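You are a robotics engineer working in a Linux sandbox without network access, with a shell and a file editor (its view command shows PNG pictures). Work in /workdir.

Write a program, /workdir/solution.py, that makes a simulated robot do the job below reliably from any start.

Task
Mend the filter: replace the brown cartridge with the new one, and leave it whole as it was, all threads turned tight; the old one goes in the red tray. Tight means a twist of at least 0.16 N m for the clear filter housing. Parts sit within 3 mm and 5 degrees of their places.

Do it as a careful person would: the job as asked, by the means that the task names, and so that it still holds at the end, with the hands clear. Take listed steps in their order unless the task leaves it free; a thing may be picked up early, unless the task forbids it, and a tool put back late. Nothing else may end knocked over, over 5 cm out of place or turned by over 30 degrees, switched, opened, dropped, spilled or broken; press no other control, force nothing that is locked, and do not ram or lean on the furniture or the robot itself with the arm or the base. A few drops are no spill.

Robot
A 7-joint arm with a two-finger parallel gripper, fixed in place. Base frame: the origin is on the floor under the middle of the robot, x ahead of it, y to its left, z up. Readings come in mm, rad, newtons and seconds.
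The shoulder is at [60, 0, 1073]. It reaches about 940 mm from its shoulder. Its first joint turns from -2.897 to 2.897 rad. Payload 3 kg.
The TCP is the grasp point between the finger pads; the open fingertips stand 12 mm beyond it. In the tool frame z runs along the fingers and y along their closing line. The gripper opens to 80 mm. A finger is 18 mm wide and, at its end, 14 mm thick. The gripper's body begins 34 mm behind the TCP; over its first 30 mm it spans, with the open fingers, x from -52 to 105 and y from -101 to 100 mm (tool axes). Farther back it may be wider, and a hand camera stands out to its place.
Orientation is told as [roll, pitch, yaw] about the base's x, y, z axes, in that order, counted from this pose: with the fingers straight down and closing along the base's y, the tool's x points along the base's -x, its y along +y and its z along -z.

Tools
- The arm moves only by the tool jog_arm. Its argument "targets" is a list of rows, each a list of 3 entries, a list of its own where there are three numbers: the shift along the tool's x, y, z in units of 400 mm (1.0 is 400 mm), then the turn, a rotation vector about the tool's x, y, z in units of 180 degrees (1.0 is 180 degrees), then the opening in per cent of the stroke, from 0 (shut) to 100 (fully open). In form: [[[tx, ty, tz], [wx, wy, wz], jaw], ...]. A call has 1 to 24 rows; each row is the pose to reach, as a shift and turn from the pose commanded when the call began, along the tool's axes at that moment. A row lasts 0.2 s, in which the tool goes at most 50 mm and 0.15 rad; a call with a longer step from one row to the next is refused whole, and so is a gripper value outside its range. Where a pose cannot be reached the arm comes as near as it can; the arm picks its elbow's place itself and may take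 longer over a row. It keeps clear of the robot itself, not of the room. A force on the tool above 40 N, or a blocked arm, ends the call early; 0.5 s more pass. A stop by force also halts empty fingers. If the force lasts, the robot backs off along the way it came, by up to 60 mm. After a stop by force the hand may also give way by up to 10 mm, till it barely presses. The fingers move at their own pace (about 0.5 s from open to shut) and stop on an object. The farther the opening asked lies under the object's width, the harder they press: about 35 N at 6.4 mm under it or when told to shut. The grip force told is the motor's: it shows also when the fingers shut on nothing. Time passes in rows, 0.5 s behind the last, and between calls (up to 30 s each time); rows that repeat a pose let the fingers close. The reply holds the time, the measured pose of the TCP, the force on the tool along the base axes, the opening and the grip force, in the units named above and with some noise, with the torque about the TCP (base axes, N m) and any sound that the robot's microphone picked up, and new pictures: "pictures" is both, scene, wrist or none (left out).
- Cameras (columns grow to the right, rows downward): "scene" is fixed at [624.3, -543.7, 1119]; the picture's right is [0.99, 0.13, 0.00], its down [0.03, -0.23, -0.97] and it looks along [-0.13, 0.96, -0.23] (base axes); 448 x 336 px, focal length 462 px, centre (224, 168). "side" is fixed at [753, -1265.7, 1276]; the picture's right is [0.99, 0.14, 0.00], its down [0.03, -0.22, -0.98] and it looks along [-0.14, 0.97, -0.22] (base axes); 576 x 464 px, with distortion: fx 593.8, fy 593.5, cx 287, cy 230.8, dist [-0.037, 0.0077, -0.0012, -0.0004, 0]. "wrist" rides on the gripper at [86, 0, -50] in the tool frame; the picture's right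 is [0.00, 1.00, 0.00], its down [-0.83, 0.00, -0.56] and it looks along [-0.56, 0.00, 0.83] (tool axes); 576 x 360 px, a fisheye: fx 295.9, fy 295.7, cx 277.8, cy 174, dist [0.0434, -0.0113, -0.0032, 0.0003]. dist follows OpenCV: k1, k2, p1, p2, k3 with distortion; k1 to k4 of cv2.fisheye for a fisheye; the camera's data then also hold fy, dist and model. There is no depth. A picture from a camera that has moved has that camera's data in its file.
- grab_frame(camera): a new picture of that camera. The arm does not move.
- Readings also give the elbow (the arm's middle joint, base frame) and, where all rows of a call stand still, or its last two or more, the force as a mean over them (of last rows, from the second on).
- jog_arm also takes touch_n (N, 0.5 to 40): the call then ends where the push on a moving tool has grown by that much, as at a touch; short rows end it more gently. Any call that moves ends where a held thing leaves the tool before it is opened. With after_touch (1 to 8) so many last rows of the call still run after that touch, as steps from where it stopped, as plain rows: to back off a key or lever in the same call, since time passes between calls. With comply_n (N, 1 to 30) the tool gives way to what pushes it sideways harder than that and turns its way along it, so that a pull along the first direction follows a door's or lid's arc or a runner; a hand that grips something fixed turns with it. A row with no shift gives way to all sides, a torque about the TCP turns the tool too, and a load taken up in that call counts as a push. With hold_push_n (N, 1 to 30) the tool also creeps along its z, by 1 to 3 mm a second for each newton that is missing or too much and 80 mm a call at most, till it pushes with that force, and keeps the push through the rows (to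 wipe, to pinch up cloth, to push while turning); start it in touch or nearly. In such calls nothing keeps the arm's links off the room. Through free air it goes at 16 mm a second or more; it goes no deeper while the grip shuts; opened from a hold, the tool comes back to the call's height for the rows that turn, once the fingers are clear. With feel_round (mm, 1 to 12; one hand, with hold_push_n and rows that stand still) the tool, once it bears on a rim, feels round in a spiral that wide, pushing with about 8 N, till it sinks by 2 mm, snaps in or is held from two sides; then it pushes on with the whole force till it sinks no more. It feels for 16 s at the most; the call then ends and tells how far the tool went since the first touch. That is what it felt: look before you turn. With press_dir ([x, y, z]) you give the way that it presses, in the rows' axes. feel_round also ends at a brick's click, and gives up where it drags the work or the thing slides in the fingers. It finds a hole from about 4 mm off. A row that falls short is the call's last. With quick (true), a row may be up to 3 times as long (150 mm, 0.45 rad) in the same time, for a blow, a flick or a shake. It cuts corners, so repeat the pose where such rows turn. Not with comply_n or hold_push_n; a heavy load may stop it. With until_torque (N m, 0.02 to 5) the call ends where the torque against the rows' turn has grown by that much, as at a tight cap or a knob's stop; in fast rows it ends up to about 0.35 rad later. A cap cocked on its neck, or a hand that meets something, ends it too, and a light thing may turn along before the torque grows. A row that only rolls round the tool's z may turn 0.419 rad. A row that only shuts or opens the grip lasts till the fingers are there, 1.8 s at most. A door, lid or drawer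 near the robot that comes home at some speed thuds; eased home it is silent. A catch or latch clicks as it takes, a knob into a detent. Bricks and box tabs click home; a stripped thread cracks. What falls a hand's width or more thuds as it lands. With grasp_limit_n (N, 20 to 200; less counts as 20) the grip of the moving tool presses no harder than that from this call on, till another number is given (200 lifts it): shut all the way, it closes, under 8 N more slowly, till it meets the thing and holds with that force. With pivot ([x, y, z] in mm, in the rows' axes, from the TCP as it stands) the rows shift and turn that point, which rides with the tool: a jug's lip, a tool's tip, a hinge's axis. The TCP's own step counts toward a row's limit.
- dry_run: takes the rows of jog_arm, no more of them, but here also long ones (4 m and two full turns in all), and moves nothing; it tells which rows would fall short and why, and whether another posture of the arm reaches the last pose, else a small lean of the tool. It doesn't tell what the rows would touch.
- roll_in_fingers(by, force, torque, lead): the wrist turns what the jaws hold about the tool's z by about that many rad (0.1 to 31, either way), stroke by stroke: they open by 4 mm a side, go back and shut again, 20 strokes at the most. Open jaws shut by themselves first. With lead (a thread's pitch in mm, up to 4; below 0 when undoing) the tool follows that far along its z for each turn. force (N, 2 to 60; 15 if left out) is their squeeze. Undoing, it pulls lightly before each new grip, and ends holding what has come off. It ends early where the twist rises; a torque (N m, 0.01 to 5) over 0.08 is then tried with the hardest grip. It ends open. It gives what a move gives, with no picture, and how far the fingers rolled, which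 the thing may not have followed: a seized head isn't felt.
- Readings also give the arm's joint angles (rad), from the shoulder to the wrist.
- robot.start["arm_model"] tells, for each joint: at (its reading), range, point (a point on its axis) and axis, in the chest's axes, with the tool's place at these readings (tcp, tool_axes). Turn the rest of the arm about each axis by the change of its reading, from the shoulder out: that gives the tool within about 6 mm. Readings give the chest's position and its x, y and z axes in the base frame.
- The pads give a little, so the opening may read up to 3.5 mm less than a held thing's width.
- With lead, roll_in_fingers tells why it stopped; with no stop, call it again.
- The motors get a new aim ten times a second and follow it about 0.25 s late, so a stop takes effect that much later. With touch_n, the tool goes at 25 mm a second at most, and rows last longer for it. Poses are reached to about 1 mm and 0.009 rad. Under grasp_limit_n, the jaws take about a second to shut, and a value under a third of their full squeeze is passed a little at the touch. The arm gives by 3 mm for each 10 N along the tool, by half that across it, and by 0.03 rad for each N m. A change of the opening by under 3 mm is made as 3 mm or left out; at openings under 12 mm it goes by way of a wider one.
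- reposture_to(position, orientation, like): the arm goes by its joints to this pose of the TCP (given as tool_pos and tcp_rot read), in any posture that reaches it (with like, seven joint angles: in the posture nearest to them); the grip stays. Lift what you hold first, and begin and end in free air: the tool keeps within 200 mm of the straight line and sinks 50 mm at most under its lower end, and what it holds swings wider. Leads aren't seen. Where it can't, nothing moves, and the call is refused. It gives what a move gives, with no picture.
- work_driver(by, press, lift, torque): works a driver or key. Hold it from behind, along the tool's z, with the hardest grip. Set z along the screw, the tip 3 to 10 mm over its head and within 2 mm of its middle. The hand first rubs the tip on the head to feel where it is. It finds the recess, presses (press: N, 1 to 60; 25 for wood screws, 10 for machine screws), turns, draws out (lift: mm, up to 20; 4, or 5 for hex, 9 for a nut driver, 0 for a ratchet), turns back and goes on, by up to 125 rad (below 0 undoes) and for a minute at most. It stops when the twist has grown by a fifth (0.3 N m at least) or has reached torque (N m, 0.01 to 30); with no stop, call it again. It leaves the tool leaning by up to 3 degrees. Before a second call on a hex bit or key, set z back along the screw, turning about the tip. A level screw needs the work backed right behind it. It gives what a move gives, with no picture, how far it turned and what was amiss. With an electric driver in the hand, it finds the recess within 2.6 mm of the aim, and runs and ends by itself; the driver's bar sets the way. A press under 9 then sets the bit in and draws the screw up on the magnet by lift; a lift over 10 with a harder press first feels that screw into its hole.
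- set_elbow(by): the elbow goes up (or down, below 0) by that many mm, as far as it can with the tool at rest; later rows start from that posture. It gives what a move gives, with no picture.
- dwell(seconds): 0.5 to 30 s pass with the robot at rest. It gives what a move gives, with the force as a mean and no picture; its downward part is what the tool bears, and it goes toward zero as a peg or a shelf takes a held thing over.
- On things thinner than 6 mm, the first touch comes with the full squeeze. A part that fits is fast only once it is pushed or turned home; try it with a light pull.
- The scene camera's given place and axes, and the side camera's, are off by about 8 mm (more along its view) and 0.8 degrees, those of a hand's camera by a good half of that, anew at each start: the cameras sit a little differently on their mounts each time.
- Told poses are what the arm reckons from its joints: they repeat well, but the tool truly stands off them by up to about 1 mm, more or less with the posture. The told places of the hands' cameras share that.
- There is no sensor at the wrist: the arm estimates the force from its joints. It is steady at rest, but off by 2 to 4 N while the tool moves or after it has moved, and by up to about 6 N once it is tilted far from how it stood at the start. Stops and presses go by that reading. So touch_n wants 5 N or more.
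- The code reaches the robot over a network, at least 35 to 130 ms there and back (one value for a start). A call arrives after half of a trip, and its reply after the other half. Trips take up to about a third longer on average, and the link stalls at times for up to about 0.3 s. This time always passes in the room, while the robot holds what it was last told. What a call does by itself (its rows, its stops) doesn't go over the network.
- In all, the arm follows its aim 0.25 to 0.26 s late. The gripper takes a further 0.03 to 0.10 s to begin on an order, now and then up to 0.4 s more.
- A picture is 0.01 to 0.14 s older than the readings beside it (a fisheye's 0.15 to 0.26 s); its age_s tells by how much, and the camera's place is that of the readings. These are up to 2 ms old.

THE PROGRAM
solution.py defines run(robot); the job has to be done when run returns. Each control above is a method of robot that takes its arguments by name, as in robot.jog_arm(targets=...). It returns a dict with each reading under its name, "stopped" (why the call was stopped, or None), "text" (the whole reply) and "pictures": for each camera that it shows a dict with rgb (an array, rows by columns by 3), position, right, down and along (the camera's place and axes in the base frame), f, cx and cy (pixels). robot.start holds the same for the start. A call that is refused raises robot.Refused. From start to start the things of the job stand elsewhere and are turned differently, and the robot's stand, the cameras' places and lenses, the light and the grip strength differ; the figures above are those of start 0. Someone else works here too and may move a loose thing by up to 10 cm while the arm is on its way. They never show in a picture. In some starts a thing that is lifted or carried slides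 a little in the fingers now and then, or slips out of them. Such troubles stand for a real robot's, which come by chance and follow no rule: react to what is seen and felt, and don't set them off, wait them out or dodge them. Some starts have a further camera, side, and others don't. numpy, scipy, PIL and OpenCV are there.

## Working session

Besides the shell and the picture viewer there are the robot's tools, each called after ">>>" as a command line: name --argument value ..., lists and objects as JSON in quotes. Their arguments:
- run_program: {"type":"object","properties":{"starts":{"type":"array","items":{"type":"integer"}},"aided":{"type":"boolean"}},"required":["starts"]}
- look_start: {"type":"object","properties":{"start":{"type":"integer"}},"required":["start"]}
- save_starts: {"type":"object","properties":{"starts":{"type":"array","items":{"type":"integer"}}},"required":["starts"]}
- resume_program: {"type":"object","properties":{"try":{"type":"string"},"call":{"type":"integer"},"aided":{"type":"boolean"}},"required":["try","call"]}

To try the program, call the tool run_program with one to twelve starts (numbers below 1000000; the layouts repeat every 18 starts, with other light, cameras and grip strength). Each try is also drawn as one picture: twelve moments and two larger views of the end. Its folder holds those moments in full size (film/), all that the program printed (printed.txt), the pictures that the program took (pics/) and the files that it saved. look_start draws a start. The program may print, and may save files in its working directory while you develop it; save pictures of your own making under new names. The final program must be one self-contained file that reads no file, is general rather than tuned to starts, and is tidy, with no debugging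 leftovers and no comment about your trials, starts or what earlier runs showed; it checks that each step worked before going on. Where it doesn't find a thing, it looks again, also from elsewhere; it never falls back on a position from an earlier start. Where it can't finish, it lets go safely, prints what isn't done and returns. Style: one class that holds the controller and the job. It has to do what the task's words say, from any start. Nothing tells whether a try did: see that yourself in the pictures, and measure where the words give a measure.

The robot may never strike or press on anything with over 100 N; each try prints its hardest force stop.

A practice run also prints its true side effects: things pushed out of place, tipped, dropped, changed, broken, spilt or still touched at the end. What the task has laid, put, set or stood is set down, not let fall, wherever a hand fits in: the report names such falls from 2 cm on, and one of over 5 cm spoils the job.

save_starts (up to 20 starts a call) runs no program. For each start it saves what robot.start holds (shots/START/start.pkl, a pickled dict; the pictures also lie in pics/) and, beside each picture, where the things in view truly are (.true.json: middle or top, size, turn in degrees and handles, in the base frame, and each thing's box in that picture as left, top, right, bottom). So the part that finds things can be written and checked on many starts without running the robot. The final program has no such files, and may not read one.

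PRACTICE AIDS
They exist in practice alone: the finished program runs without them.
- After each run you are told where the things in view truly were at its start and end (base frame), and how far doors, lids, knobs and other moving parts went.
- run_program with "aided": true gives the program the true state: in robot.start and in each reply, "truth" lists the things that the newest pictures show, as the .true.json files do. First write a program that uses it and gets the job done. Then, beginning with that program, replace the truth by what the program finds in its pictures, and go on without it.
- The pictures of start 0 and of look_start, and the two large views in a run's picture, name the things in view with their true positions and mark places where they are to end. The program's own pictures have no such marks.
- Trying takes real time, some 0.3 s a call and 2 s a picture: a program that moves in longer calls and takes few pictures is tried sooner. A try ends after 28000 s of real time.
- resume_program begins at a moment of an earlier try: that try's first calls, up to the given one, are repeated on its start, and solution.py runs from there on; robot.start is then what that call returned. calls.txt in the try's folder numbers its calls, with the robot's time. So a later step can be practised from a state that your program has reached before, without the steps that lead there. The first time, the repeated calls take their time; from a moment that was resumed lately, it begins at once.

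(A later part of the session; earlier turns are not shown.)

```bash
cd /workdir && cat src/c_find.py src/d_plan.py
```

```text
# ---------------------------------------------------------------- searching

def grid(centre, radius, step):
    """A level square grid of points."""
    steps = np.arange(-radius, radius + 1, step)
    return centre + np.stack(np.broadcast_arrays(steps[None], steps[:, None], 0.0), -1)


def beyond(plate, points):
    """How far points lie outside the rim of a level flat thing; below 0 inside."""
    offset = points - plate.base
    return np.maximum(abs(offset @ plate.axis) - plate.shape.length / 2,
                      abs(offset @ np.cross(UP, plate.axis)) - plate.shape.width / 2)


def colours_at(views, points, *colours, doubt=0.01):
    """How well the points show each of the colours, on average over the views that hold them."""
    total, count = 0.0, doubt
    for view in views:
        pixels = project(view, points)
        seen = sample(view.usable, pixels)
        total = total + seen * np.array([sample(view.colours[colour], pixels) for colour in colours])
        count = count + seen
    return total / count


def locate_mat(views, centre, radius, heights):
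    """The place that looks most like the mat: a blue patch of its size with some red on it and bare table around."""
    step, best, stencils = 20, thing("mat", centre), []
    for axis in flat(np.arange(0, np.pi, np.pi / 24)):
        outside = beyond(thing("mat", np.zeros(3), axis), grid(0.0, 360, step))
        masks = ramp(-outside, -10, 10), ramp(outside, -10, 10) * (outside < 50)
        stencils.append((axis, *(np.float32(mask / mask.sum()) for mask in masks)))
    for height in heights:
        points = grid(np.array([*centre[:2], height]), radius, step)
        blue, red, wood = np.float32(colours_at(views, points, "blue", "red", "wood", doubt=0.3))
        for axis, inside, around in stencils:
            blue_share, red_share = cv2.filter2D(blue, -1, inside), np.minimum(cv2.filter2D(red, -1, inside), 0.15)
            scores = (blue_share + red_share) * cv2.filter2D(wood, -1, around) * (0.25 + 5 * red_share)
            if scores.max() > best.score:
                best = thing("mat", points.reshape(-1, 3)[scores.argmax()], axis, scores.max())
    return best


def cast_of(view, mat):
    """The camera's colour cast, from the colours of the mat and of the table around it."""
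    points = grid(mat.base, 340, 12)
    pixels, outside = project(view, points), beyond(mat, points)
    tones, seen = sample(view.tones, pixels)[..., 1:], sample(view.usable, pixels) > 0.99
    inside, around = tones[seen & (outside < -10)], tones[seen & (outside > 10) & (outside < 60)]
    return (np.median(inside[inside[:, 0] < np.median(inside[:, 0])], 0) + np.median(around, 0)) / 2 - (0.07, 0.04)


def table_edges(views, mat):
    """The sides of the table top around the mat, as rows (outward normal, offset)."""
    points = grid(mat.base - MAT_THICKNESS * UP, 600, 10)
    bare = np.uint8(colours_at(views, points, "wood", "blue").sum(0) > 0.7)
    _, labels = cv2.connectedComponents(cv2.morphologyEx(bare, cv2.MORPH_OPEN, np.ones((4, 4))))
    around_mat = np.unique(labels[beyond(mat, points) < 40])
    return ConvexHull(points[np.isin(labels, around_mat[around_mat > 0])][:, :2]).equations


def spout_of(views, foot):
    """Points along the spout, from the foot's base: where the views show neither table nor mat nor tray."""
    spouts = SPOUT @ Rotation.from_rotvec(np.arange(0, 2 * np.pi, 0.02)[:, None] * UP).as_matrix()
    background = [colours_at(views, foot.base + spouts[:, 5:] * (scale, scale, 1) - 3 * UP, "wood", "blue", "red").sum(0)
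                  for scale in (0.85, 1.0, 1.15)]
    return spouts[(np.minimum(background[0], background[2]) - background[1]).mean(1).argmax()]


def search(name, spots, views, blockers=()):
    """The likest pose of a thing that rests on one of the spots, standing or lying."""
    shape = SHAPES[name]
    if isinstance(shape, Plate):
        gap, colour = shape.width / 12, shape.colour
        ways = [(shape.height + np.sin(shape.lean) * shape.width / 2, axis) for axis in flat(np.arange(36) * np.pi / 18)]
    else:
        gap, colour = 7.0, shape[1].colour if name in (NEW, OLD) else "clear"
        ways = [(half_length(shape), UP)]
        if name in SEAT:
            ways += [(shape[0].radius, axis) for axis in flat(np.arange(14) * np.pi / 14)]
    middles = np.concatenate([spots + height * UP for height, _ in ways])
    axes = np.repeat([axis for _, axis in ways], len(spots), 0)
    likely = colours_at(views, middles, colour)[0] > 0.3
    middles, axes = middles[likely], axes[likely]
    bases, scores = middles - half_length(shape) * axes, np.zeros(len(middles))
    for start in range(0, len(bases), 2000):
        rows = slice(start, start + 2000)
        scores[rows] = likeness(shape, bases[rows], axes[rows], views, gap, blockers, 2)
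    found = [thing(name, spots[0])]
    while len(found) < 8 and scores.any():
        best = scores.argmax()
        item = thing(name, bases[best], axes[best])
        found.append(climb(item, freedom_of(item, gap * 0.7), views, gap * np.array([1, 0.8, 0.6, 0.5, 0.43]), blockers))
        scores[(np.linalg.norm(middles - middles[best], axis=1) < 4 * gap) & (abs(axes @ axes[best]) > 0.8)] = 0
    return max(found, key=lambda item: item.score)


# ---------------------------------------------------------------- the hand among the things

def rotation_of(poses):
    """The tool's axes, as columns."""
    ahead, tilt = flat(poses[..., 3]), poses[..., 4:]
    y, z = np.cross(UP, ahead), np.sin(tilt) * ahead - np.cos(tilt) * UP
    return np.stack([np.cross(y, z), y, z], -1)


def poses_of(positions, headings, tilts):
    headings, tilts = np.broadcast_arrays(headings, tilts)
    return np.concatenate([np.broadcast_to(positions, (*tilts.shape, 3)), headings[..., None], tilts[..., None]], -1)


def wrapped(angle):
    return (angle + np.pi) % (2 * np.pi) - np.pi


def bearing(points):
    return np.arctan2(points[..., 1] - SHOULDER[1], points[..., 0] - SHOULDER[0])


def wrist_of(poses):
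    """Where the arm's wrist has to be."""
    along, towards = rotation_of(poses)[..., 2], SHOULDER - poses[..., :3]
    return poses[..., :3] - 207 * along + 88 * unit(towards - dot(towards, along)[..., None] * along)


def strain(poses):
    """How awkward poses are for the arm; infinite where it can't take them."""
    wrist = wrist_of(poses)
    stretch, twist = np.linalg.norm(wrist - SHOULDER, axis=-1), poses[..., 3] - bearing(wrist)
    inward = np.maximum(-poses[..., 4] * np.cos(twist), 0)
    possible = (stretch < 703) & (twist > HEADINGS[0]) & (twist < HEADINGS[1]) & (abs(poses[..., 4]) < 1.05)
    return np.where(possible, 1.5 * ramp(stretch, 680, 703) + abs(poses[..., 4]) + 2 * inward + 0.05 * abs(twist), np.inf)


def path(start, goal, step):
    """Poses from just after `start` up to `goal`, no farther apart than one row may go."""
    change = goal - start
    count = int(max(np.linalg.norm(change[:3]) / step, np.linalg.norm(change[3:]) / 0.13)) + 1
    return np.linspace(start, goal, count + 1)[1:]


def in_tool(item, position, rotation):
    return thing(item.name, (item.base - position) @ rotation, item.axis @ rotation, item.score)


def in_room(held, position, rotation):
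    return thing(held.name, position + rotation @ held.base, rotation @ held.axis, held.score)


def headings_for(item):
    """The headings at which the fingers close across a round thing."""
    if stands(item):
        return bearing(item.base) + np.arange(HEADINGS[0] + 0.1, HEADINGS[1], 0.25)
    return heading_of(item.axis) + np.pi * np.arange(-2, 3)


def grip_on(item, headings, tilts):
    """Poses that take a round thing as near to its middle as the gripper's body allows."""
    poses, half, radius = poses_of(item.base, headings, tilts), half_length(item.shape), item.shape[0].radius
    along = rotation_of(poses)[..., 2]
    slant = along @ item.axis
    depth = np.minimum((30 - radius * np.sqrt(np.maximum(1 - slant ** 2, 0))) / (abs(slant) + 1e-6), half)
    depth = np.where(abs(slant) > 0.6, np.minimum(depth, GRIP_DEPTH[item.name]), depth)
    poses[..., :3] = middle_of(item) - (np.sign(slant) * (half - depth))[..., None] * item.axis
    if not stands(item):
        poses[..., 2] += 3
    return poses


def placings(held, goal, headings):
    """Poses that bring a held thing to the base and axis of `goal`."""
    tilts = wrapped(np.arctan2(goal.axis[2], flat(headings) @ goal.axis) - np.arctan2(-held.axis[2], -held.axis[0]))
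    poses = poses_of(goal.base, headings, tilts)
    poses[..., :3] -= rotation_of(poses) @ held.base
    return poses


def surface_of(item):
    """Points on a thing, close enough together that the hand can't pass between them."""
    if isinstance(item.shape, Plate):
        plate = item.shape
        across = np.cos(plate.lean) * np.cross(UP, item.axis) + np.sin(plate.lean) * UP
        steps = np.linspace(-0.5, 0.5, 13)
        return np.array([item.base + a * plate.length * item.axis + b * plate.width * across
                         for a in steps for b in steps if plate.lean or max(abs(a), abs(b)) == 0.5])
    side = unit(np.cross(item.axis, [0.1, 0.2, 1.0]))
    rings = []
    for piece in item.shape:
        angles = np.linspace(0, 2 * np.pi, int(piece.radius / 2.5) + 2, endpoint=False)[:, None]
        ring = piece.radius * (np.cos(angles) * side + np.sin(angles) * np.cross(item.axis, side))
        for height in np.linspace(piece.high, piece.low, int((piece.high - piece.low) / 22 + 1.7)):
            rings.append(item.base + height * item.axis + ring)
    return np.concatenate(rings)


def hand_boxes(opening):
    """Boxes (low corner, high corner) that hold the half of the hand with y above 0, in the tool's axes."""
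    pad = opening / 2
    return np.array([[[-9, pad, -11], [9, pad + 16, 12]], [[-10, pad, -34], [10, pad + 36, -11]],
                     [[-52, 0, -75], [105, 101, -34]], [[-60, 0, -260], [70, 101, -75]]])


def distance_to(item, points):
    """How far points lie from a round thing."""
    offset = points - middle_of(item)
    height = offset @ item.axis
    radius = np.sqrt(np.maximum(dot(offset, offset) - height ** 2, 0))
    return np.hypot(np.maximum(radius - item.shape[0].radius, 0), np.maximum(abs(height) - half_length(item.shape), 0))
```

```bash
cd /workdir && cat src/e_robot.py
```

```text
# ---------------------------------------------------------------- the robot and its job

class Setback(Exception):
    """A step did not work out. The job goes on from whatever a new look shows."""


class FilterMender:
    def __init__(self, robot):
        self.robot, self.reading = robot, robot.start
        self.aim = self.measured()  # the best guess at the commanded position and rotation
        self.opening = 80.0
        self.cast, self.mount = (0.0, 0.0), np.zeros(6)
        self.things, self.edges, self.spout = {}, None, None
        self.held = None  # in the tool's axes
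        self.engaged = THREAD  # how far the housing is screwed on
        self.calibrated = self.binned = self.tight = False

    # ------------------------------------------------------------ moving

    def measured(self):
        rotation = Rotation.from_euler("xyz", self.reading["tcp_rot"]).as_matrix() @ np.diag([-1.0, 1.0, -1.0])
        return np.array(self.reading["tool_pos"], float), rotation

    def pose(self):
        position, rotation = self.aim
        rough = bearing(position) - self.reading["joint angles"][6]
        heading = rough + wrapped(heading_of(rotation[:, 1]) - np.pi / 2 - rough)
        return np.array([*position, heading, np.arctan2(rotation[:, 2] @ flat(heading), -rotation[2, 2])])

    def jog(self, shifts, turns, **options):
        """Runs rows given in mm and rad along the tool's axes. Returns whether the robot stopped them."""
        rows = [[(shift / 400).tolist(), (turn / np.pi).tolist(), self.opening / 0.8] for shift, turn in zip(shifts, turns)]
        self.reading = self.robot.jog_arm(targets=rows, **options)
        stopped = self.reading["stopped"]
        (position, rotation), (aimed_position, aimed_rotation) = self.measured(), self.aim
        lag = aimed_position + aimed_rotation @ shifts[-1] - position
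        twist = (Rotation.from_matrix(rotation.T @ aimed_rotation) * Rotation.from_rotvec(turns[-1])).as_rotvec()
        self.aim = position, rotation
        if self.held and self.reading["grip_width"] < 2 * self.held.shape[0].radius - 10:
            name, self.held = self.held.name, None
            raise Setback(f"the {name} slipped out of the fingers")
        if stopped and not options:
            raise Setback(stopped)
        if stopped or "hold_push_n" in options:
            return True
        if np.linalg.norm(lag) > 12 or np.linalg.norm(twist) > 0.1:
            raise Setback("the arm fell short of a pose")
        self.aim = (position + 0.6 * np.clip(lag, -1, 1),
                    rotation @ Rotation.from_rotvec(0.6 * np.clip(twist, -0.008, 0.008)).as_matrix())
        return False

    def move(self, *goals, step=45.0, **options):
        """Goes straight from goal to goal. Returns whether a touch ended it."""
        poses, start = [], self.pose()
        for goal in goals:
            if abs(goal - start).max() > 1e-6:
                poses += [*path(start, goal, step), goal]
            start = goal
        for first in range(0, len(poses), 22):
            rows, (position, rotation) = np.array(poses[first:first + 22]), self.aim
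            turns = Rotation.from_matrix(rotation.T @ rotation_of(rows)).as_rotvec()
            if self.jog((rows[:, :3] - position) @ rotation, turns, **options):
                return True
        return False

    def set_opening(self, opening):
        self.opening = opening
        self.jog(np.zeros((3, 3)), np.zeros((3, 3)))

    def travel(self, goal):
        """Goes up, across and down to a pose; with a load, no higher than the things on the way call for."""
        start = self.pose()
        height = min(start[2], goal[2]) if self.held else self.level() + 195
        while True:
            ends = [pose + max(height - pose[2], 0) * RISE for pose in (start, goal)]
            way = np.vstack([ends[0], path(*ends, 15)])
            if height > self.level() + 420 or self.clearance(way, self.opening, self.held).min() > 11:
                return self.move(*ends, goal)
            height += 5

    def turn(self, angle, step, **options):
        """Rolls the hand along the housing's thread, tightening above 0. Returns how far it got."""
        before = self.pose()[3]
        count = int(abs(angle) / step) + 1
        angles = np.append(np.linspace(0, angle, count + 1)[1:], angle)[:, None]
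        self.jog(LEAD * angles * UP, angles * UP, **options)
        turned = before - self.pose()[3]
        self.engaged += turned
        return turned

    # ------------------------------------------------------------ the room

    def level(self):
        return self.things["mat"].base[2]

    def ground(self, points, tray=True):
        """The height of what a thing would rest on."""
        heights = self.level() - MAT_THICKNESS * (beyond(self.things["mat"], points) > 0)
        if tray and "tray" in self.things:
            heights = np.where(beyond(self.things["tray"], points) < 0, self.things["tray"].base[2] - TRAY_DEPTH, heights)
        return heights

    def margin(self, points):
        """How far points lie inside the table's edge."""
        return -(points[..., :2] @ self.edges[:, :2].T + self.edges[:, 2]).max(-1)

    def spots(self, centre, radius, step, tray=True):
        points = grid(centre, radius, step).reshape(-1, 3)
        points[:, 2] = self.ground(points, tray)
        return points[self.margin(points) > 0]

    def others(self, name):
        """The things that stand about, besides the one named and the one held."""
        skipped = (name, "mat", self.held and self.held.name)
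        return [item for item in self.things.values() if item.name not in skipped]

    def obstacles(self, name=None):
        points = [surface_of(item) for item in self.others(name)]
        if self.spout is not None:
            points.append(self.things["foot"].base + self.spout + 3 * UP)
        return np.concatenate(points) if points else np.array([SHOULDER])

    def clearance(self, poses, opening, held=None, target=None):
        """For each pose, how far the hand and what it holds stay from the ground and from all things but `target`."""
        rotations = rotation_of(poses)
        local = (self.obstacles(target) - poses[:, None, :3]) @ rotations
        gaps = []
        if held:
            ends = poses[:, :3] + (rotations @ (held.base + np.array([[0], [2]]) * half_length(held.shape) * held.axis).T
                                   ).transpose(2, 0, 1)
            rim = held.shape[0].radius * np.sqrt(np.maximum(1 - (rotations[:, 2] @ held.axis) ** 2, 0))
            gaps += [distance_to(held, local).min(1), ends[..., 2].min(0) - rim - self.level()]
        local[..., 1] = abs(local[..., 1])
        for low, high in hand_boxes(opening):
            gaps.append(np.linalg.norm(np.maximum(np.maximum(low - local, local - high), 0), axis=-1).min(1))
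            corners = np.array([[x, y, high[2]] for x in (low[0], high[0]) for y in (-high[1], high[1])])
            corners = poses[:, None, :3] + corners @ rotations.transpose(0, 2, 1)
            gaps.append(2 * (corners[..., 2] - self.ground(corners)).min(1))
        return np.min(gaps, 0)

    def cost(self, poses, name):
        """How ill poses serve to take or leave the thing named; infinite where they won't do."""
        costs = np.maximum(strain(poses), strain(poses + 80 * RISE))
        possible = np.isfinite(costs)
        if possible.any():
            gaps = self.clearance(poses[possible], OPENING[name], target=name)
            costs[possible] += np.where(gaps > 3, 2 * ramp(gaps, 28, 3), np.inf)
        return costs

    def seat(self, name):
        """A part as it sits on the foot."""
        undone = (THREAD - np.clip(self.engaged, 0, THREAD)) * LEAD if name == HOUSING else 0.0
        return thing(name, self.things["foot"].base + (SEAT[name] + undone) * UP)

    def seated(self, name):
        if name not in self.things or self.held and self.held.name == name:
            return False
        item, seat = self.things[name], self.seat(name)
        return item.axis[2] > 0.99 and np.linalg.norm(item.base - seat.base) < 6

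    # ------------------------------------------------------------ looking

    def view(self, picture):
        view = view_of(picture, self.cast, self.mount)
        mask_hand(view, *self.measured(), self.reading["grip_width"])
        return view

    def look(self):
        self.jog(np.zeros((1, 3)), np.zeros((1, 3)))
        return self.view(self.robot.grab_frame(camera="wrist")["pictures"]["wrist"])

    def look_at(self, target, distance, heading, lean=0.35):
        """A view of a point from `distance`, leaning from straight down towards `heading`."""
        twist = np.clip(wrapped(heading - bearing(target) - 0.85) + 0.85, HEADINGS[0] + 0.1, HEADINGS[1] - 0.1)
        pose = poses_of(target, bearing(target) + twist, lean - 0.42)
        pose[:3] -= distance * (np.sin(lean) * flat(pose[3]) - np.cos(lean) * UP) + rotation_of(pose) @ CAMERA
        while self.clearance(pose[None], self.opening)[0] < 30:
            pose[2] += 15
        while np.linalg.norm(wrist_of(pose) - SHOULDER) > 685:
            pose[:3] -= 15 * flat(bearing(pose))
        pose[3] = bearing(pose) + np.clip(pose[3] - bearing(pose), HEADINGS[0] + 0.1, HEADINGS[1] - 0.1)
        self.travel(pose)
        return self.look()

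    def survey(self, centre, swing=0.5):
        """Three views of the table from high up."""
        across = np.cross(UP, self.things["mat"].axis)
        ahead = across * np.sign(across @ (centre - SHOULDER))
        return [self.look_at(centre + side * 75 * np.cross(UP, ahead) - 30 * ahead, 480, heading_of(ahead) - side * swing)
                for side in (-1, 0, 1)]

    def blockers(self, name):
        """What may hide the thing named."""
        items = self.others(name) + ([in_room(self.held, *self.measured())] if self.held else [])
        return [item for item in items if not isinstance(item.shape, Plate)]

    def find(self, name, views, radius=0):
        """Looks for a thing where it was, else within `radius` of there. Notes its pose if it is seen."""
        blockers, known = self.blockers(name), self.things.get(name)
        guesses = [known] if known else []
        if name in SEAT and radius:
            guesses.append(self.seat(name))
        found = [climb(item, freedom_of(item, 2.5), views, (5, 4, 3), blockers) for item in guesses]
        if radius and max([0] + [item.score for item in found]) < SEEN + 0.15:
            centre = middle_of(known or self.things["mat"])
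            step = 10 if name in (*SEAT, "foot") else SHAPES[name].width / 13
            found.append(search(name, self.spots(centre, radius, step, name in SEAT), views, blockers))
        best = max(found, key=lambda item: item.score)
        if best.score > SEEN:
            (self.things[name],), _ = fit([best], [freedom_of(best, 2.0, 0.02)], views, blockers)
        return best.score > SEEN

    def find_held(self, view):
        """Measures how the held thing lies in the fingers."""
        position, rotation = self.measured()
        item, (x, y, z) = in_room(self.held, position, rotation), rotation.T
        freedom = np.array([[*(2.5 * x), 0, 0, 0], [*(0.5 * y), 0, 0, 0], [*(4 * z), 0, 0, 0],
                            0.06 * np.append(np.cross(y, middle_of(item) - position), np.cross(y, item.axis)),
                            0.006 * np.append(np.cross(x, middle_of(item) - position), np.cross(x, item.axis))])
        best = climb(item, freedom, [view], (5, 4, 3, 2.5, 2))
        if best.score < SEEN:
            best = climb(item, 3 * freedom, [view], (9, 7, 6, 5, 4, 3, 2.5, 2), tries=400)
        if best.score > SEEN - 0.2:
            (item,), _ = fit([best], [freedom], [view])
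            self.held = in_tool(item, position, rotation)

    def covered(self, name):
        return name in (NEW, OLD) and self.seated(name) and self.seated(HOUSING)

    def review(self):
        """Looks over the whole table and finds every thing anew."""
        views = self.survey(self.things["mat"].base)
        self.find("foot", views)
        for name in ("tray", HOUSING, NEW, OLD):
            if not self.covered(name) and not self.find(name, views, 520):
                self.things.pop(name, None)

    def get_bearings(self):
        """Finds the mat and the things, and measures the table's height and the wrist camera's mount."""
        views = [self.view(picture) if name == "wrist" else view_of(picture)
                 for name, picture in self.robot.start["pictures"].items()]
        self.things = {"mat": locate_mat(views, SHOULDER, 1100, np.arange(500, 1000, 25))}
        views = self.survey(self.things["mat"].base)
        mat = locate_mat(views, self.things["mat"].base, 600, self.level() + np.arange(-140, 141, 14))
        self.cast = cast_of(views[1], mat)
        for view in views:
            view.colours = colour_maps(view.tones, self.cast)
        self.things["mat"] = mat = climb(mat, freedom_of(mat, 12, 10), views, (16, 12, 8, 6, 5))
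        self.edges = table_edges(views, mat)
        self.find("leaflet", views, 620)
        closed = search("closed filter", self.spots(mat.base, 400, 10), views)
        if closed.score < SEEN:
            raise Setback("the filter is not to be seen")
        self.note_filter(closed)

        above = poses_of(closed.base + 225 * UP, bearing(closed.base), 0.0)
        close = []
        for twist in (-1.4, 2.8, 0.7):
            self.travel(above + (0, 0, 0, twist, 0))
            close.append(self.look())
        closed = climb(closed, freedom_of(closed, 4, 5), close, (10, 8, 6))
        (closed,), self.mount = fit([closed], [freedom_of(closed, 8, 10)], close + views, mount=self.mount,
                                    reaches=(14, 12, 10, 8, 6, 4))
        closed.base[2] = self.feel_top(closed) - closed.shape[-1].high
        mat.base[2] = closed.base[2]
        (closed, mat), self.mount = fit([closed, mat], [freedom_of(closed, 4, 0.01), freedom_of(mat, 8, 0.01)],
                                        close + views, mount=self.mount, reaches=(10, 8, 6, 4, 3, 2))
        self.things["mat"] = mat
        self.note_filter(closed)
        self.spout = spout_of(close + views, self.things["foot"])
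        self.things.pop("leaflet", None)
        for name in ("leaflet", "tray", NEW):
            self.find(name, views, 620)
        self.calibrated = True

    def note_filter(self, closed):
        self.things["foot"] = thing("foot", closed.base)
        self.things.update({name: self.seat(name) for name in (OLD, HOUSING)})

    def feel_top(self, item):
        """The height of a thing's top, by a light touch with the fingertips."""
        above = poses_of(item.base + (item.shape[-1].high + 12 + 25) * UP, self.pose()[3], 0.0)
        self.opening = 20.0
        self.move(above)
        if not self.move(above - 50 * RISE, step=2.5, touch_n=6):
            raise Setback("the housing's top is not where it was seen")
        height = self.measured()[0][2] - 12
        self.move(above)
        self.set_opening(80.0)
        return height

    # ------------------------------------------------------------ taking and leaving

    def free_places(self, name, axes):
        """Places where a thing may rest with its axis along one of `axes`, well clear of the others and of the
        table's edge. Each carries its drawback as `score`."""
        item, obstacles, places = self.things[name], self.obstacles(name), []
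        half, radius = half_length(item.shape), item.shape[0].radius
        for spot in self.spots(self.things["foot"].base, 390, 26):
            for axis in axes:
                upright = axis[2] > 0.5
                place = thing(name, spot if upright else spot + radius * UP - half * axis, axis)
                under = grid(spot, 1, 1) * 0 + spot + (grid(0.0, 1, 1) * (radius + 4 if upright else half + 4))
                room, margin = distance_to(place, obstacles).min(), self.margin(spot)
                if room > 25 and margin > 70 and np.all(self.ground(under) == spot[2]):
                    place.score = (np.linalg.norm(spot - item.base) / 250 + 4 * ramp(room, 120, 25) ** 2
                                   + 2 * ramp(margin, 240, 70))
                    places.append(place)
        return sorted(places, key=lambda place: place.score)

    def best_placing(self, held, goals, heading):
        """Cost, pose and goal of the best way to leave a held thing at one of the goals."""
        best = np.inf, None, None
        for goal in goals:
            if goal.score < best[0]:
                poses = placings(held, goal, headings_for(goal))
                costs = goal.score + self.cost(poses, held.name) + 0.1 * abs(poses[:, 3] - heading)
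                if costs.min() < best[0]:
                    best = costs.min(), poses[costs.argmin()], goal
        return best

    def best_grip(self, name, goals):
        """The best pose to take a thing in, so that it can be left at one of the goals; None if there is none."""
        item = self.things[name]
        tilts = np.array([0, 0.15, 0.3, 0.45, 0.6, 0.7, 0.8])
        grips = grip_on(item, headings_for(item)[:, None], np.append(tilts, -tilts[1:])).reshape(-1, 5)
        costs, best, tried = self.cost(grips, name), (np.inf, None), set()
        for row in np.argsort(costs):
            held = in_tool(item, grips[row, :3], rotation_of(grips[row]))
            way = tuple(held.axis.round(1))
            if costs[row] < best[0] and way not in tried:
                tried.add(way)
                total = costs[row] + self.best_placing(held, goals, grips[row, 3])[0]
                best = (total, grips[row]) if total < best[0] else best
        return best[1]

    def approach(self, name, heading, tilt):
        """Brings the open fingers around a thing, looking on the way that it is still there."""
        self.opening = OPENING[name]
        item = self.things[name]
        grip = grip_on(item, heading, tilt)
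        self.travel(grip + 55 * RISE)
        for _ in range(2):
            if not self.find(name, [self.look()], 150):
                raise Setback(f"the {name} is not where it was")
            if np.linalg.norm(middle_of(self.things[name]) - middle_of(item)) > 10:
                raise Setback(f"the {name} has been moved")
            grip = grip_on(self.things[name], heading, tilt)
            if self.pose()[2] > grip[2] + 10:
                self.move(grip + 40 * RISE)
            if self.move(grip, step=5, touch_n=9) and self.pose()[2] > grip[2] + 5:
                raise Setback(f"the hand met something on its way to the {name}")

    def close_on(self, name):
        self.set_opening(0.0)
        if abs(self.reading["grip_width"] - 2 * SHAPES[name][0].radius + 1) > 5:
            raise Setback(f"the fingers missed the {name}")
        self.held = in_tool(self.things[name], *self.measured())

    def let_go(self):
        self.things[self.held.name] = in_room(self.held, *self.measured())
        opening, self.held = OPENING[self.held.name], None
        self.set_opening(opening)

    def carry(self, goals):
        """Brings the held thing to the best of the goals, sets it down there and checks how it stands."""
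        name = self.held.name
        _, pose, goal = self.best_placing(self.held, goals, self.pose()[3])
        if pose is None:
            raise Setback(f"there is no way to set the {name} down")
        on_foot = np.linalg.norm(goal.base - self.seat(name).base) < 1
        drop = 14.0 if not on_foot else 32.0 if name == NEW else SEAT[NEW] + 103 + 12 - (goal.base[2] - self.level())
        self.travel(pose + drop * RISE)
        view = self.look()
        self.find_held(view)
        if on_foot:
            self.find("foot", [view])
            goal = self.seat(name)
        pose = placings(self.held, goal, pose[3])
        self.move(pose + drop * RISE)
        touched = self.move(pose + 8 * RISE, step=4, touch_n=7) or self.move(pose - 8 * RISE, step=1.5, touch_n=6)
        height = in_room(self.held, *self.measured()).base[2] - goal.base[2]
        if not touched or height > 5:
            raise Setback(f"the {name} did not come to rest where it should")
        self.let_go()
        self.things[name] = thing(name, goal.base, goal.axis)
        self.move(self.pose() + 55 * RISE, step=25)
        if not self.find(name, [self.look()]):
            raise Setback(f"the {name} did not stay as it was set down")

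    def bring(self, name, goals):
        """Takes a thing to one of the goals, if one grip can do that."""
        grip = self.best_grip(name, goals)
        if grip is None:
            return False
        self.approach(name, *grip[3:])
        self.close_on(name)
        self.carry(goals)
        return True

    def stand_up(self, name):
        """Stands a thing on its open end; where one grip can't, lays it down first so that the next can."""
        if self.bring(name, self.free_places(name, [UP])[:25]):
            return
        towards = bearing(self.things[name].base) + np.pi
        places = self.free_places(name, flat(towards + np.array([-0.8, 0.0, 0.8])))[:150]
        for place in places:
            place.score += self.cost(grip_on(place, headings_for(place), -0.7), name).min()
        if not self.bring(name, sorted(places, key=lambda place: place.score)[:25]):
            raise Setback(f"the {name} lies where the hand can't take it")

    # ------------------------------------------------------------ the thread

    def grip_cap(self, twist):
        """Grips the cap of the housing on the foot, with the wrist at `twist`."""
        self.things[HOUSING] = self.seat(HOUSING)
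        grip = grip_on(self.things[HOUSING], bearing(self.things["foot"].base) + twist, 0.0)
        if np.linalg.norm(grip[:3] - self.pose()[:3]) > 6:
            self.approach(HOUSING, *grip[3:])
        else:
            self.set_opening(OPENING[HOUSING])
            angles = np.linspace(0, self.pose()[3] - grip[3], 12)[1:, None]
            self.jog(0 * angles * UP, angles * UP)
        self.move(grip)
        self.close_on(HOUSING)

    def take_housing_off(self):
        places = self.free_places(HOUSING, [UP])[:25]
        while True:
            self.grip_cap(-1.0)
            if self.engaged > -0.5:
                self.turn(-min(STROKE, self.engaged + 1.0), 0.3)
            if self.engaged < -0.5:
                grip = self.pose()
                if not self.move(grip + 8 * RISE, step=1, touch_n=7):
                    break
                self.move(grip)
                self.engaged = STROKE - 1
            self.let_go()
        self.carry(places)

    def screw_housing_on(self):
        self.engaged = max(self.engaged, 0.0)
        while not self.tight:
            if self.engaged > THREAD + 2 * np.pi:
                raise Setback("the housing does not come tight")
            self.grip_cap(3.0)
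            free_run = min(STROKE, THREAD - 0.8 - self.engaged)
            turned = self.turn(free_run, 0.2, until_torque=0.4) if free_run > 0.1 else 0.0
            while turned < STROKE - 0.1 and not self.tight:
                turned += self.turn(0.03, 0.04)
                self.tight = self.reading["ft_torque"][2] > TIGHT
            self.let_go()
        self.move(self.pose() + 55 * RISE, step=25)

    # ------------------------------------------------------------ the job

    def bin_old(self):
        tray = self.things["tray"]
        floor = tray.base - TRAY_DEPTH * UP
        lying = [thing(OLD, floor + 20 * UP - 51.5 * axis, axis, 0.5)
                 for axis in flat(heading_of(tray.axis) + np.pi * np.array([0.25, 0.75, 1.25, 1.75]))]
        if not self.bring(OLD, [thing(OLD, floor), thing(OLD, floor + 103 * UP, -UP), *lying]):
            raise Setback(f"the {OLD} lies where the hand can't take it")
        self.binned = True

    def fit_part(self, name):
        if self.things[name].axis[2] < 0.97 or not self.bring(name, [self.seat(name)]):
            self.stand_up(name)

    def next_step(self):
        """Does what comes next. Returns False when nothing is left to do."""
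        if not self.calibrated:
            self.get_bearings()
        elif self.seated(OLD) and self.things[NEW].axis[2] < 0.97:
            self.stand_up(NEW)
        elif self.seated(HOUSING) and not self.seated(NEW):
            self.take_housing_off()
        elif not self.binned:
            self.bin_old()
        elif not self.seated(NEW):
            self.fit_part(NEW)
        elif not self.seated(HOUSING):
            self.fit_part(HOUSING)
        elif not self.tight:
            self.screw_housing_on()
        else:
            return False
        return True

    def recover(self):
        if self.held:
            self.let_go()
        self.set_opening(80.0)
        if self.calibrated:
            self.review()

    def mend(self):
        for _ in range(30):
            try:
                if not self.next_step():
                    return
            except Setback as setback:
                print(f"Setback: {setback}.")
                self.recover()


def run(robot):
    FilterMender(robot).mend()
```

```bash
cd /workdir && cat dev/hook.py dev/lib.py dev/build.sh dev/mont.py; ls runs | tail -30; ls runs/018_start1 runs/018_start1/pics
```

```text
# ======== dev logging
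import pickle, time, traceback
np.set_printoptions(precision=2, suppress=True, linewidth=200)
LOG = []
LINES = []
def P(*a):
    LINES.append(' '.join(str(x) for x in a))
class Spy:
    def __init__(s, robot):
        s.r = robot; s.start = robot.start; s.Refused = robot.Refused; s.n = 0; s.last = robot.start; s.truth = {}
    def __getattr__(s, k):
        f = getattr(s.r, k)
        def g(**kw):
            r = f(**kw); s.n += 1
            for t in r.get('truth', []): s.truth[t['name']] = t
            if k == 'grab_frame':
                LOG.append(dict(pictures=r['pictures'], truth=r.get('truth', []), n=s.n, arm={q: s.last[q] for q in ('tool_pos', 'tcp_rot', 'grip_width')}, cast=s.m.cast, mount=s.m.mount.copy(), held=s.m.held and (s.m.held.name, s.m.held.base, s.m.held.axis), things={q: (i.base.copy(), i.axis.copy()) for q, i in s.m.things.items()}))
                P('  #%d pic %d' % (s.n, len(LOG) - 1))
            elif k == 'dry_run':
                P('  #%d dry' % s.n, {q: v for q, v in r.items() if q != 'truth'})
            else:
                s.last = r
                o = {q: v for q, v in kw.items() if q != 'targets'}
                P('  #%d t%.1f n%d' % (s.n, r['clock'], len(kw.get('targets', []))), o or '', r['tool_pos'], r['tcp_rot'], 'F', r['contact_force'], 'Tz', r['ft_torque'][2], 'w', r['grip_width'], 'q7 %.2f' % r['joint angles'][6], (r['stopped'] or '')[:60], r.get('heard') or '')
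            return r
        return g
def desc(i):
    return '%s %s %s %.2f' % (i.name, middle_of(i), i.axis, i.score) if i else 'None'
class Dev(FilterMender):
    def tru(s, name):
        for k, t in s.robot.truth.items():
            if name.split()[0] in k and 'centre' in t: return 'true %s tilt %s yaw %s' % (t['centre'], t.get('tilt'), t.get('yaw'))
        return ''
    def find(s, name, views, *a):
        ok = super().find(name, views, *a)
        P('   find', ok, desc(s.things.get(name)), s.tru(name)); return ok
    def find_held(s, view):
        b = s.held; super().find_held(view)
        P('   held', b.base, b.axis, '->', s.held.base, s.held.axis, '%.2f' % s.held.score, middle_of(in_room(s.held, *s.measured())), s.tru(b.name))
    def feel_top(s, item):
        h = super().feel_top(item); P('   top', h, 'seen', item.base[2] + 161); return h
def _trace(k):
    def g(s, *a, **kw):
        P('>', k, *[x for x in a if isinstance(x, (str, float))]); t = time.process_time()
        r = getattr(FilterMender, k)(s, *a, **kw)
        if k == 'get_bearings': P('   mount', s.mount[:3], np.degrees(s.mount[3:]), 'foot', s.things['foot'].base, s.tru('housing'))
        return r
    setattr(Dev, k, g)
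for _k in ('get_bearings', 'stand_up', 'take_housing_off', 'bin_old', 'fit_part', 'screw_housing_on', 'recover', 'approach', 'carry'):
    _trace(_k)
_print = print
def print(*a):
    P('!!', *a); _print(*a)
def run(robot):
    spy = Spy(robot); m = Dev(spy); spy.m = m
    try:
        m.mend()
    except Exception:
        P(traceback.format_exc()); _print(traceback.format_exc()[-700:])
    open('trace.txt', 'w').write('\n'.join(LINES) + '\n')
    pickle.dump(LOG, open('log.pkl', 'wb'))
    _print('END t=%.0f calls=%d pics=%d cpu=%.0f tight=%s' % (spy.last['clock'], spy.n, len(LOG), time.process_time(), m.tight))
import pickle,glob,os,sys,time
import numpy as np, cv2
for f in ('a_head','b_vision','c_find'): exec(compile(open(f'/workdir/src/{f}.py').read(),f,'exec'))
DOWN=np.diag([-1.,1.,-1.])
np.set_printoptions(precision=2,suppress=True,linewidth=200)
def load(run): return pickle.load(open(f'/workdir/runs/{run}/log.pkl','rb'))
def tr(L,name):
    for l in L[::-1]:
        for t in l.get('truth',[]):
            if name in t['name'] and 'centre' in t: return t
def mkview(l,cast=(0,0),mount=None):
    v=view_of(l['pictures']['wrist'],cast,mount); a=l.get('arm',l)
    mask_hand(v,np.array(a['tool_pos']),Rotation.from_euler('xyz',a['tcp_rot']).as_matrix()@DOWN,a['grip_width']); return v
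def draw(v,items,k=2,box=None,g=0.7,mask=True):
    im=(255*(np.clip(v.rgb,0,255)/255)**g)[:,:,::-1].astype(np.uint8).copy()
    if mask: im[v.usable<0.5]=im[v.usable<0.5]//2+np.array([60,0,60],np.uint8)
    im=cv2.resize(im,None,fx=k,fy=k,interpolation=cv2.INTER_CUBIC)
    for it in items:
        others=[o for o in items if o is not it and not isinstance(o.shape,Plate)]
        for c,P,N,D in outline(it.shape,it.base[None],it.axis[None],v.eye,10):
            ok=(D[0]>0)&in_sight(v,P[0],others)
            for q in project(v,P[0][ok]):
                cv2.circle(im,tuple(int(x) for x in np.round(((q+.5)*k-.5)*8)),8,(0,255,0),-1,cv2.LINE_AA,3)
    if box: im=im[int(box[1]*k):int(box[3]*k),int(box[0]*k):int(box[2]*k)]
    return im
import json
TT=json.load(open('/workdir/dev/truth.json'))
def true(s):
    T=TT[str(s%18)]; H=T['clear filter housing']; u=flat(np.radians(H['yaw'])); v=np.cross(UP,u); f=np.array([*H['centre'][:2],738.])
    return SimpleNamespace(u=u,v=v,foot=f,mat=f+5*v,tray=np.array([*T['red tray'].get('top',T['red tray'].get('centre'))[:2],768.]),new=T.get('new cartridge'))
#!/bin/sh
cd /workdir
cat src/a_head.py src/b_vision.py src/c_find.py src/d_plan.py src/e_robot.py > solution.py
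[ "$1" = final ] || cat dev/hook.py >> solution.py
python3 -c "import ast;ast.parse(open('/workdir/solution.py').read())"
import sys,glob,cv2,numpy as np
def mont(files,out,cols=3,k=1.0):
    ims=[]
    for f in files:
        im=cv2.imread(f); 
        c=np.zeros((360,576,3),np.uint8)
        s=min(1,576/im.shape[1],360/im.shape[0])
        if s<1: im=cv2.resize(im,None,fx=s,fy=s,interpolation=cv2.INTER_AREA)
        c[:im.shape[0],:im.shape[1]]=im[:360,:576]
        cv2.putText(c,f.split('/')[-1][:-4],(5,20),0,0.6,(0,255,255),2); ims.append(c)
    while len(ims)%cols: ims.append(np.zeros_like(ims[0]))
    m=np.vstack([np.hstack(ims[i:i+cols]) for i in range(0,len(ims),cols)])
    if k!=1: m=cv2.resize(m,None,fx=k,fy=k,interpolation=cv2.INTER_AREA if k<1 else cv2.INTER_CUBIC)
    cv2.imwrite(out,m)
if __name__=='__main__':
    mont(sys.argv[3:],'/workdir/dev/m.png',int(sys.argv[1]),float(sys.argv[2]))
003_start6
004_start0
005_start0
006_start0
007_start0
008_start0
009_start0
010_start0
011_start0
012_start0
013_start13
014_start13
015_start13
016_start13
017_start1
017_start10
017_start13
017_start14
017_start2
017_start3
017_start4
017_start5
017_start6
017_start7
017_start8
017_start9
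018_start1
018_start6
runs/018_start1:
calls.txt
film
film.png
log.pkl
pics
printed.txt
solution.py
trace.txt

runs/018_start1/pics:
000_scene.json
000_scene.png
000_side.json
000_side.png
000_wrist.json
000_wrist.png
004_wrist.json
004_wrist.png
007_wrist.json
007_wrist.png
011_wrist.json
011_wrist.png
015_wrist.json
015_wrist.png
020_wrist.json
020_wrist.png
024_wrist.json
024_wrist.png
033_wrist.json
033_wrist.png
038_wrist.json
038_wrist.png
080_wrist.json
080_wrist.png
088_wrist.json
088_wrist.png
093_wrist.json
093_wrist.png
096_wrist.json
096_wrist.png
099_wrist.json
099_wrist.png
103_wrist.json
103_wrist.png
107_wrist.json
107_wrist.png
113_wrist.json
113_wrist.png
121_wrist.json
121_wrist.png
125_wrist.json
125_wrist.png
129_wrist.json
129_wrist.png
135_wrist.json
135_wrist.png
143_wrist.json
143_wrist.png
146_wrist.json
146_wrist.png
151_wrist.json
151_wrist.png
154_wrist.json
154_wrist.png
157_wrist.json
157_wrist.png
161_wrist.json
161_wrist.png
165_wrist.json
165_wrist.png
168_wrist.json
168_wrist.png
172_wrist.json
172_wrist.png
175_wrist.json
175_wrist.png
180_wrist.json
180_wrist.png
183_wrist.json
183_wrist.png
186_wrist.json
186_wrist.png
190_wrist.json
190_wrist.png
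194_wrist.json
194_wrist.png
197_wrist.json
197_wrist.png
200_wrist.json
200_wrist.png
204_wrist.json
204_wrist.png
208_wrist.json
208_wrist.png
211_wrist.json
211_wrist.png
214_wrist.json
214_wrist.png
218_wrist.json
218_wrist.png
222_wrist.json
222_wrist.png
225_wrist.json
225_wrist.png
228_wrist.json
228_wrist.png
232_wrist.json
232_wrist.png
236_wrist.json
236_wrist.png
239_wrist.json
239_wrist.png
242_wrist.json
242_wrist.png
246_wrist.json
246_wrist.png
250_wrist.json
250_wrist.png
253_wrist.json
253_wrist.png
256_wrist.json
256_wrist.png
260_wrist.json
260_wrist.png
264_wrist.json
264_wrist.png
267_wrist.json
267_wrist.png
270_wrist.json
270_wrist.png
274_wrist.json
274_wrist.png
278_wrist.json
278_wrist.png
281_wrist.json
281_wrist.png
284_wrist.json
284_wrist.png
288_wrist.json
288_wrist.png
292_wrist.json
292_wrist.png
295_wrist.json
295_wrist.png
298_wrist.json
298_wrist.png
301_wrist.json
301_wrist.png
306_wrist.json
306_wrist.png
309_wrist.json
309_wrist.png
312_wrist.json
312_wrist.png
315_wrist.json
315_wrist.png
320_wrist.json
320_wrist.png
323_wrist.json
323_wrist.png
326_wrist.json
326_wrist.png
329_wrist.json
329_wrist.png
333_wrist.json
333_wrist.png
337_wrist.json
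337_wrist.png
340_wrist.json
340_wrist.png
343_wrist.json
343_wrist.png
347_wrist.json
347_wrist.png
350_wrist.json
350_wrist.png
353_wrist.json
353_wrist.png
357_wrist.json
357_wrist.png
361_wrist.json
361_wrist.png
364_wrist.json
364_wrist.png
367_wrist.json
367_wrist.png
370_wrist.json
370_wrist.png
375_wrist.json
375_wrist.png
378_wrist.json
378_wrist.png
381_wrist.json
381_wrist.png
384_wrist.json
384_wrist.png
388_wrist.json
388_wrist.png
391_wrist.json
391_wrist.png
394_wrist.json
394_wrist.png
398_wrist.json
398_wrist.png
402_wrist.json
402_wrist.png
405_wrist.json
405_wrist.png
408_wrist.json
408_wrist.png
411_wrist.json
411_wrist.png
415_wrist.json
415_wrist.png
419_wrist.json
419_wrist.png
422_wrist.json
422_wrist.png
425_wrist.json
425_wrist.png
429_wrist.json
429_wrist.png
432_wrist.json
432_wrist.png
435_wrist.json
435_wrist.png
439_wrist.json
439_wrist.png
443_wrist.json
443_wrist.png
446_wrist.json
446_wrist.png
449_wrist.json
449_wrist.png
452_wrist.json
452_wrist.png
456_wrist.json
456_wrist.png
459_wrist.json
459_wrist.png
463_wrist.json
463_wrist.png
466_wrist.json
466_wrist.png
470_wrist.json
470_wrist.png
473_wrist.json
473_wrist.png
476_wrist.json
476_wrist.png
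479_wrist.json
479_wrist.png
484_wrist.json
484_wrist.png
487_wrist.json
487_wrist.png
490_wrist.json
490_wrist.png
493_wrist.json
493_wrist.png
497_wrist.json
497_wrist.png
500_wrist.json
500_wrist.png
503_wrist.json
503_wrist.png
```

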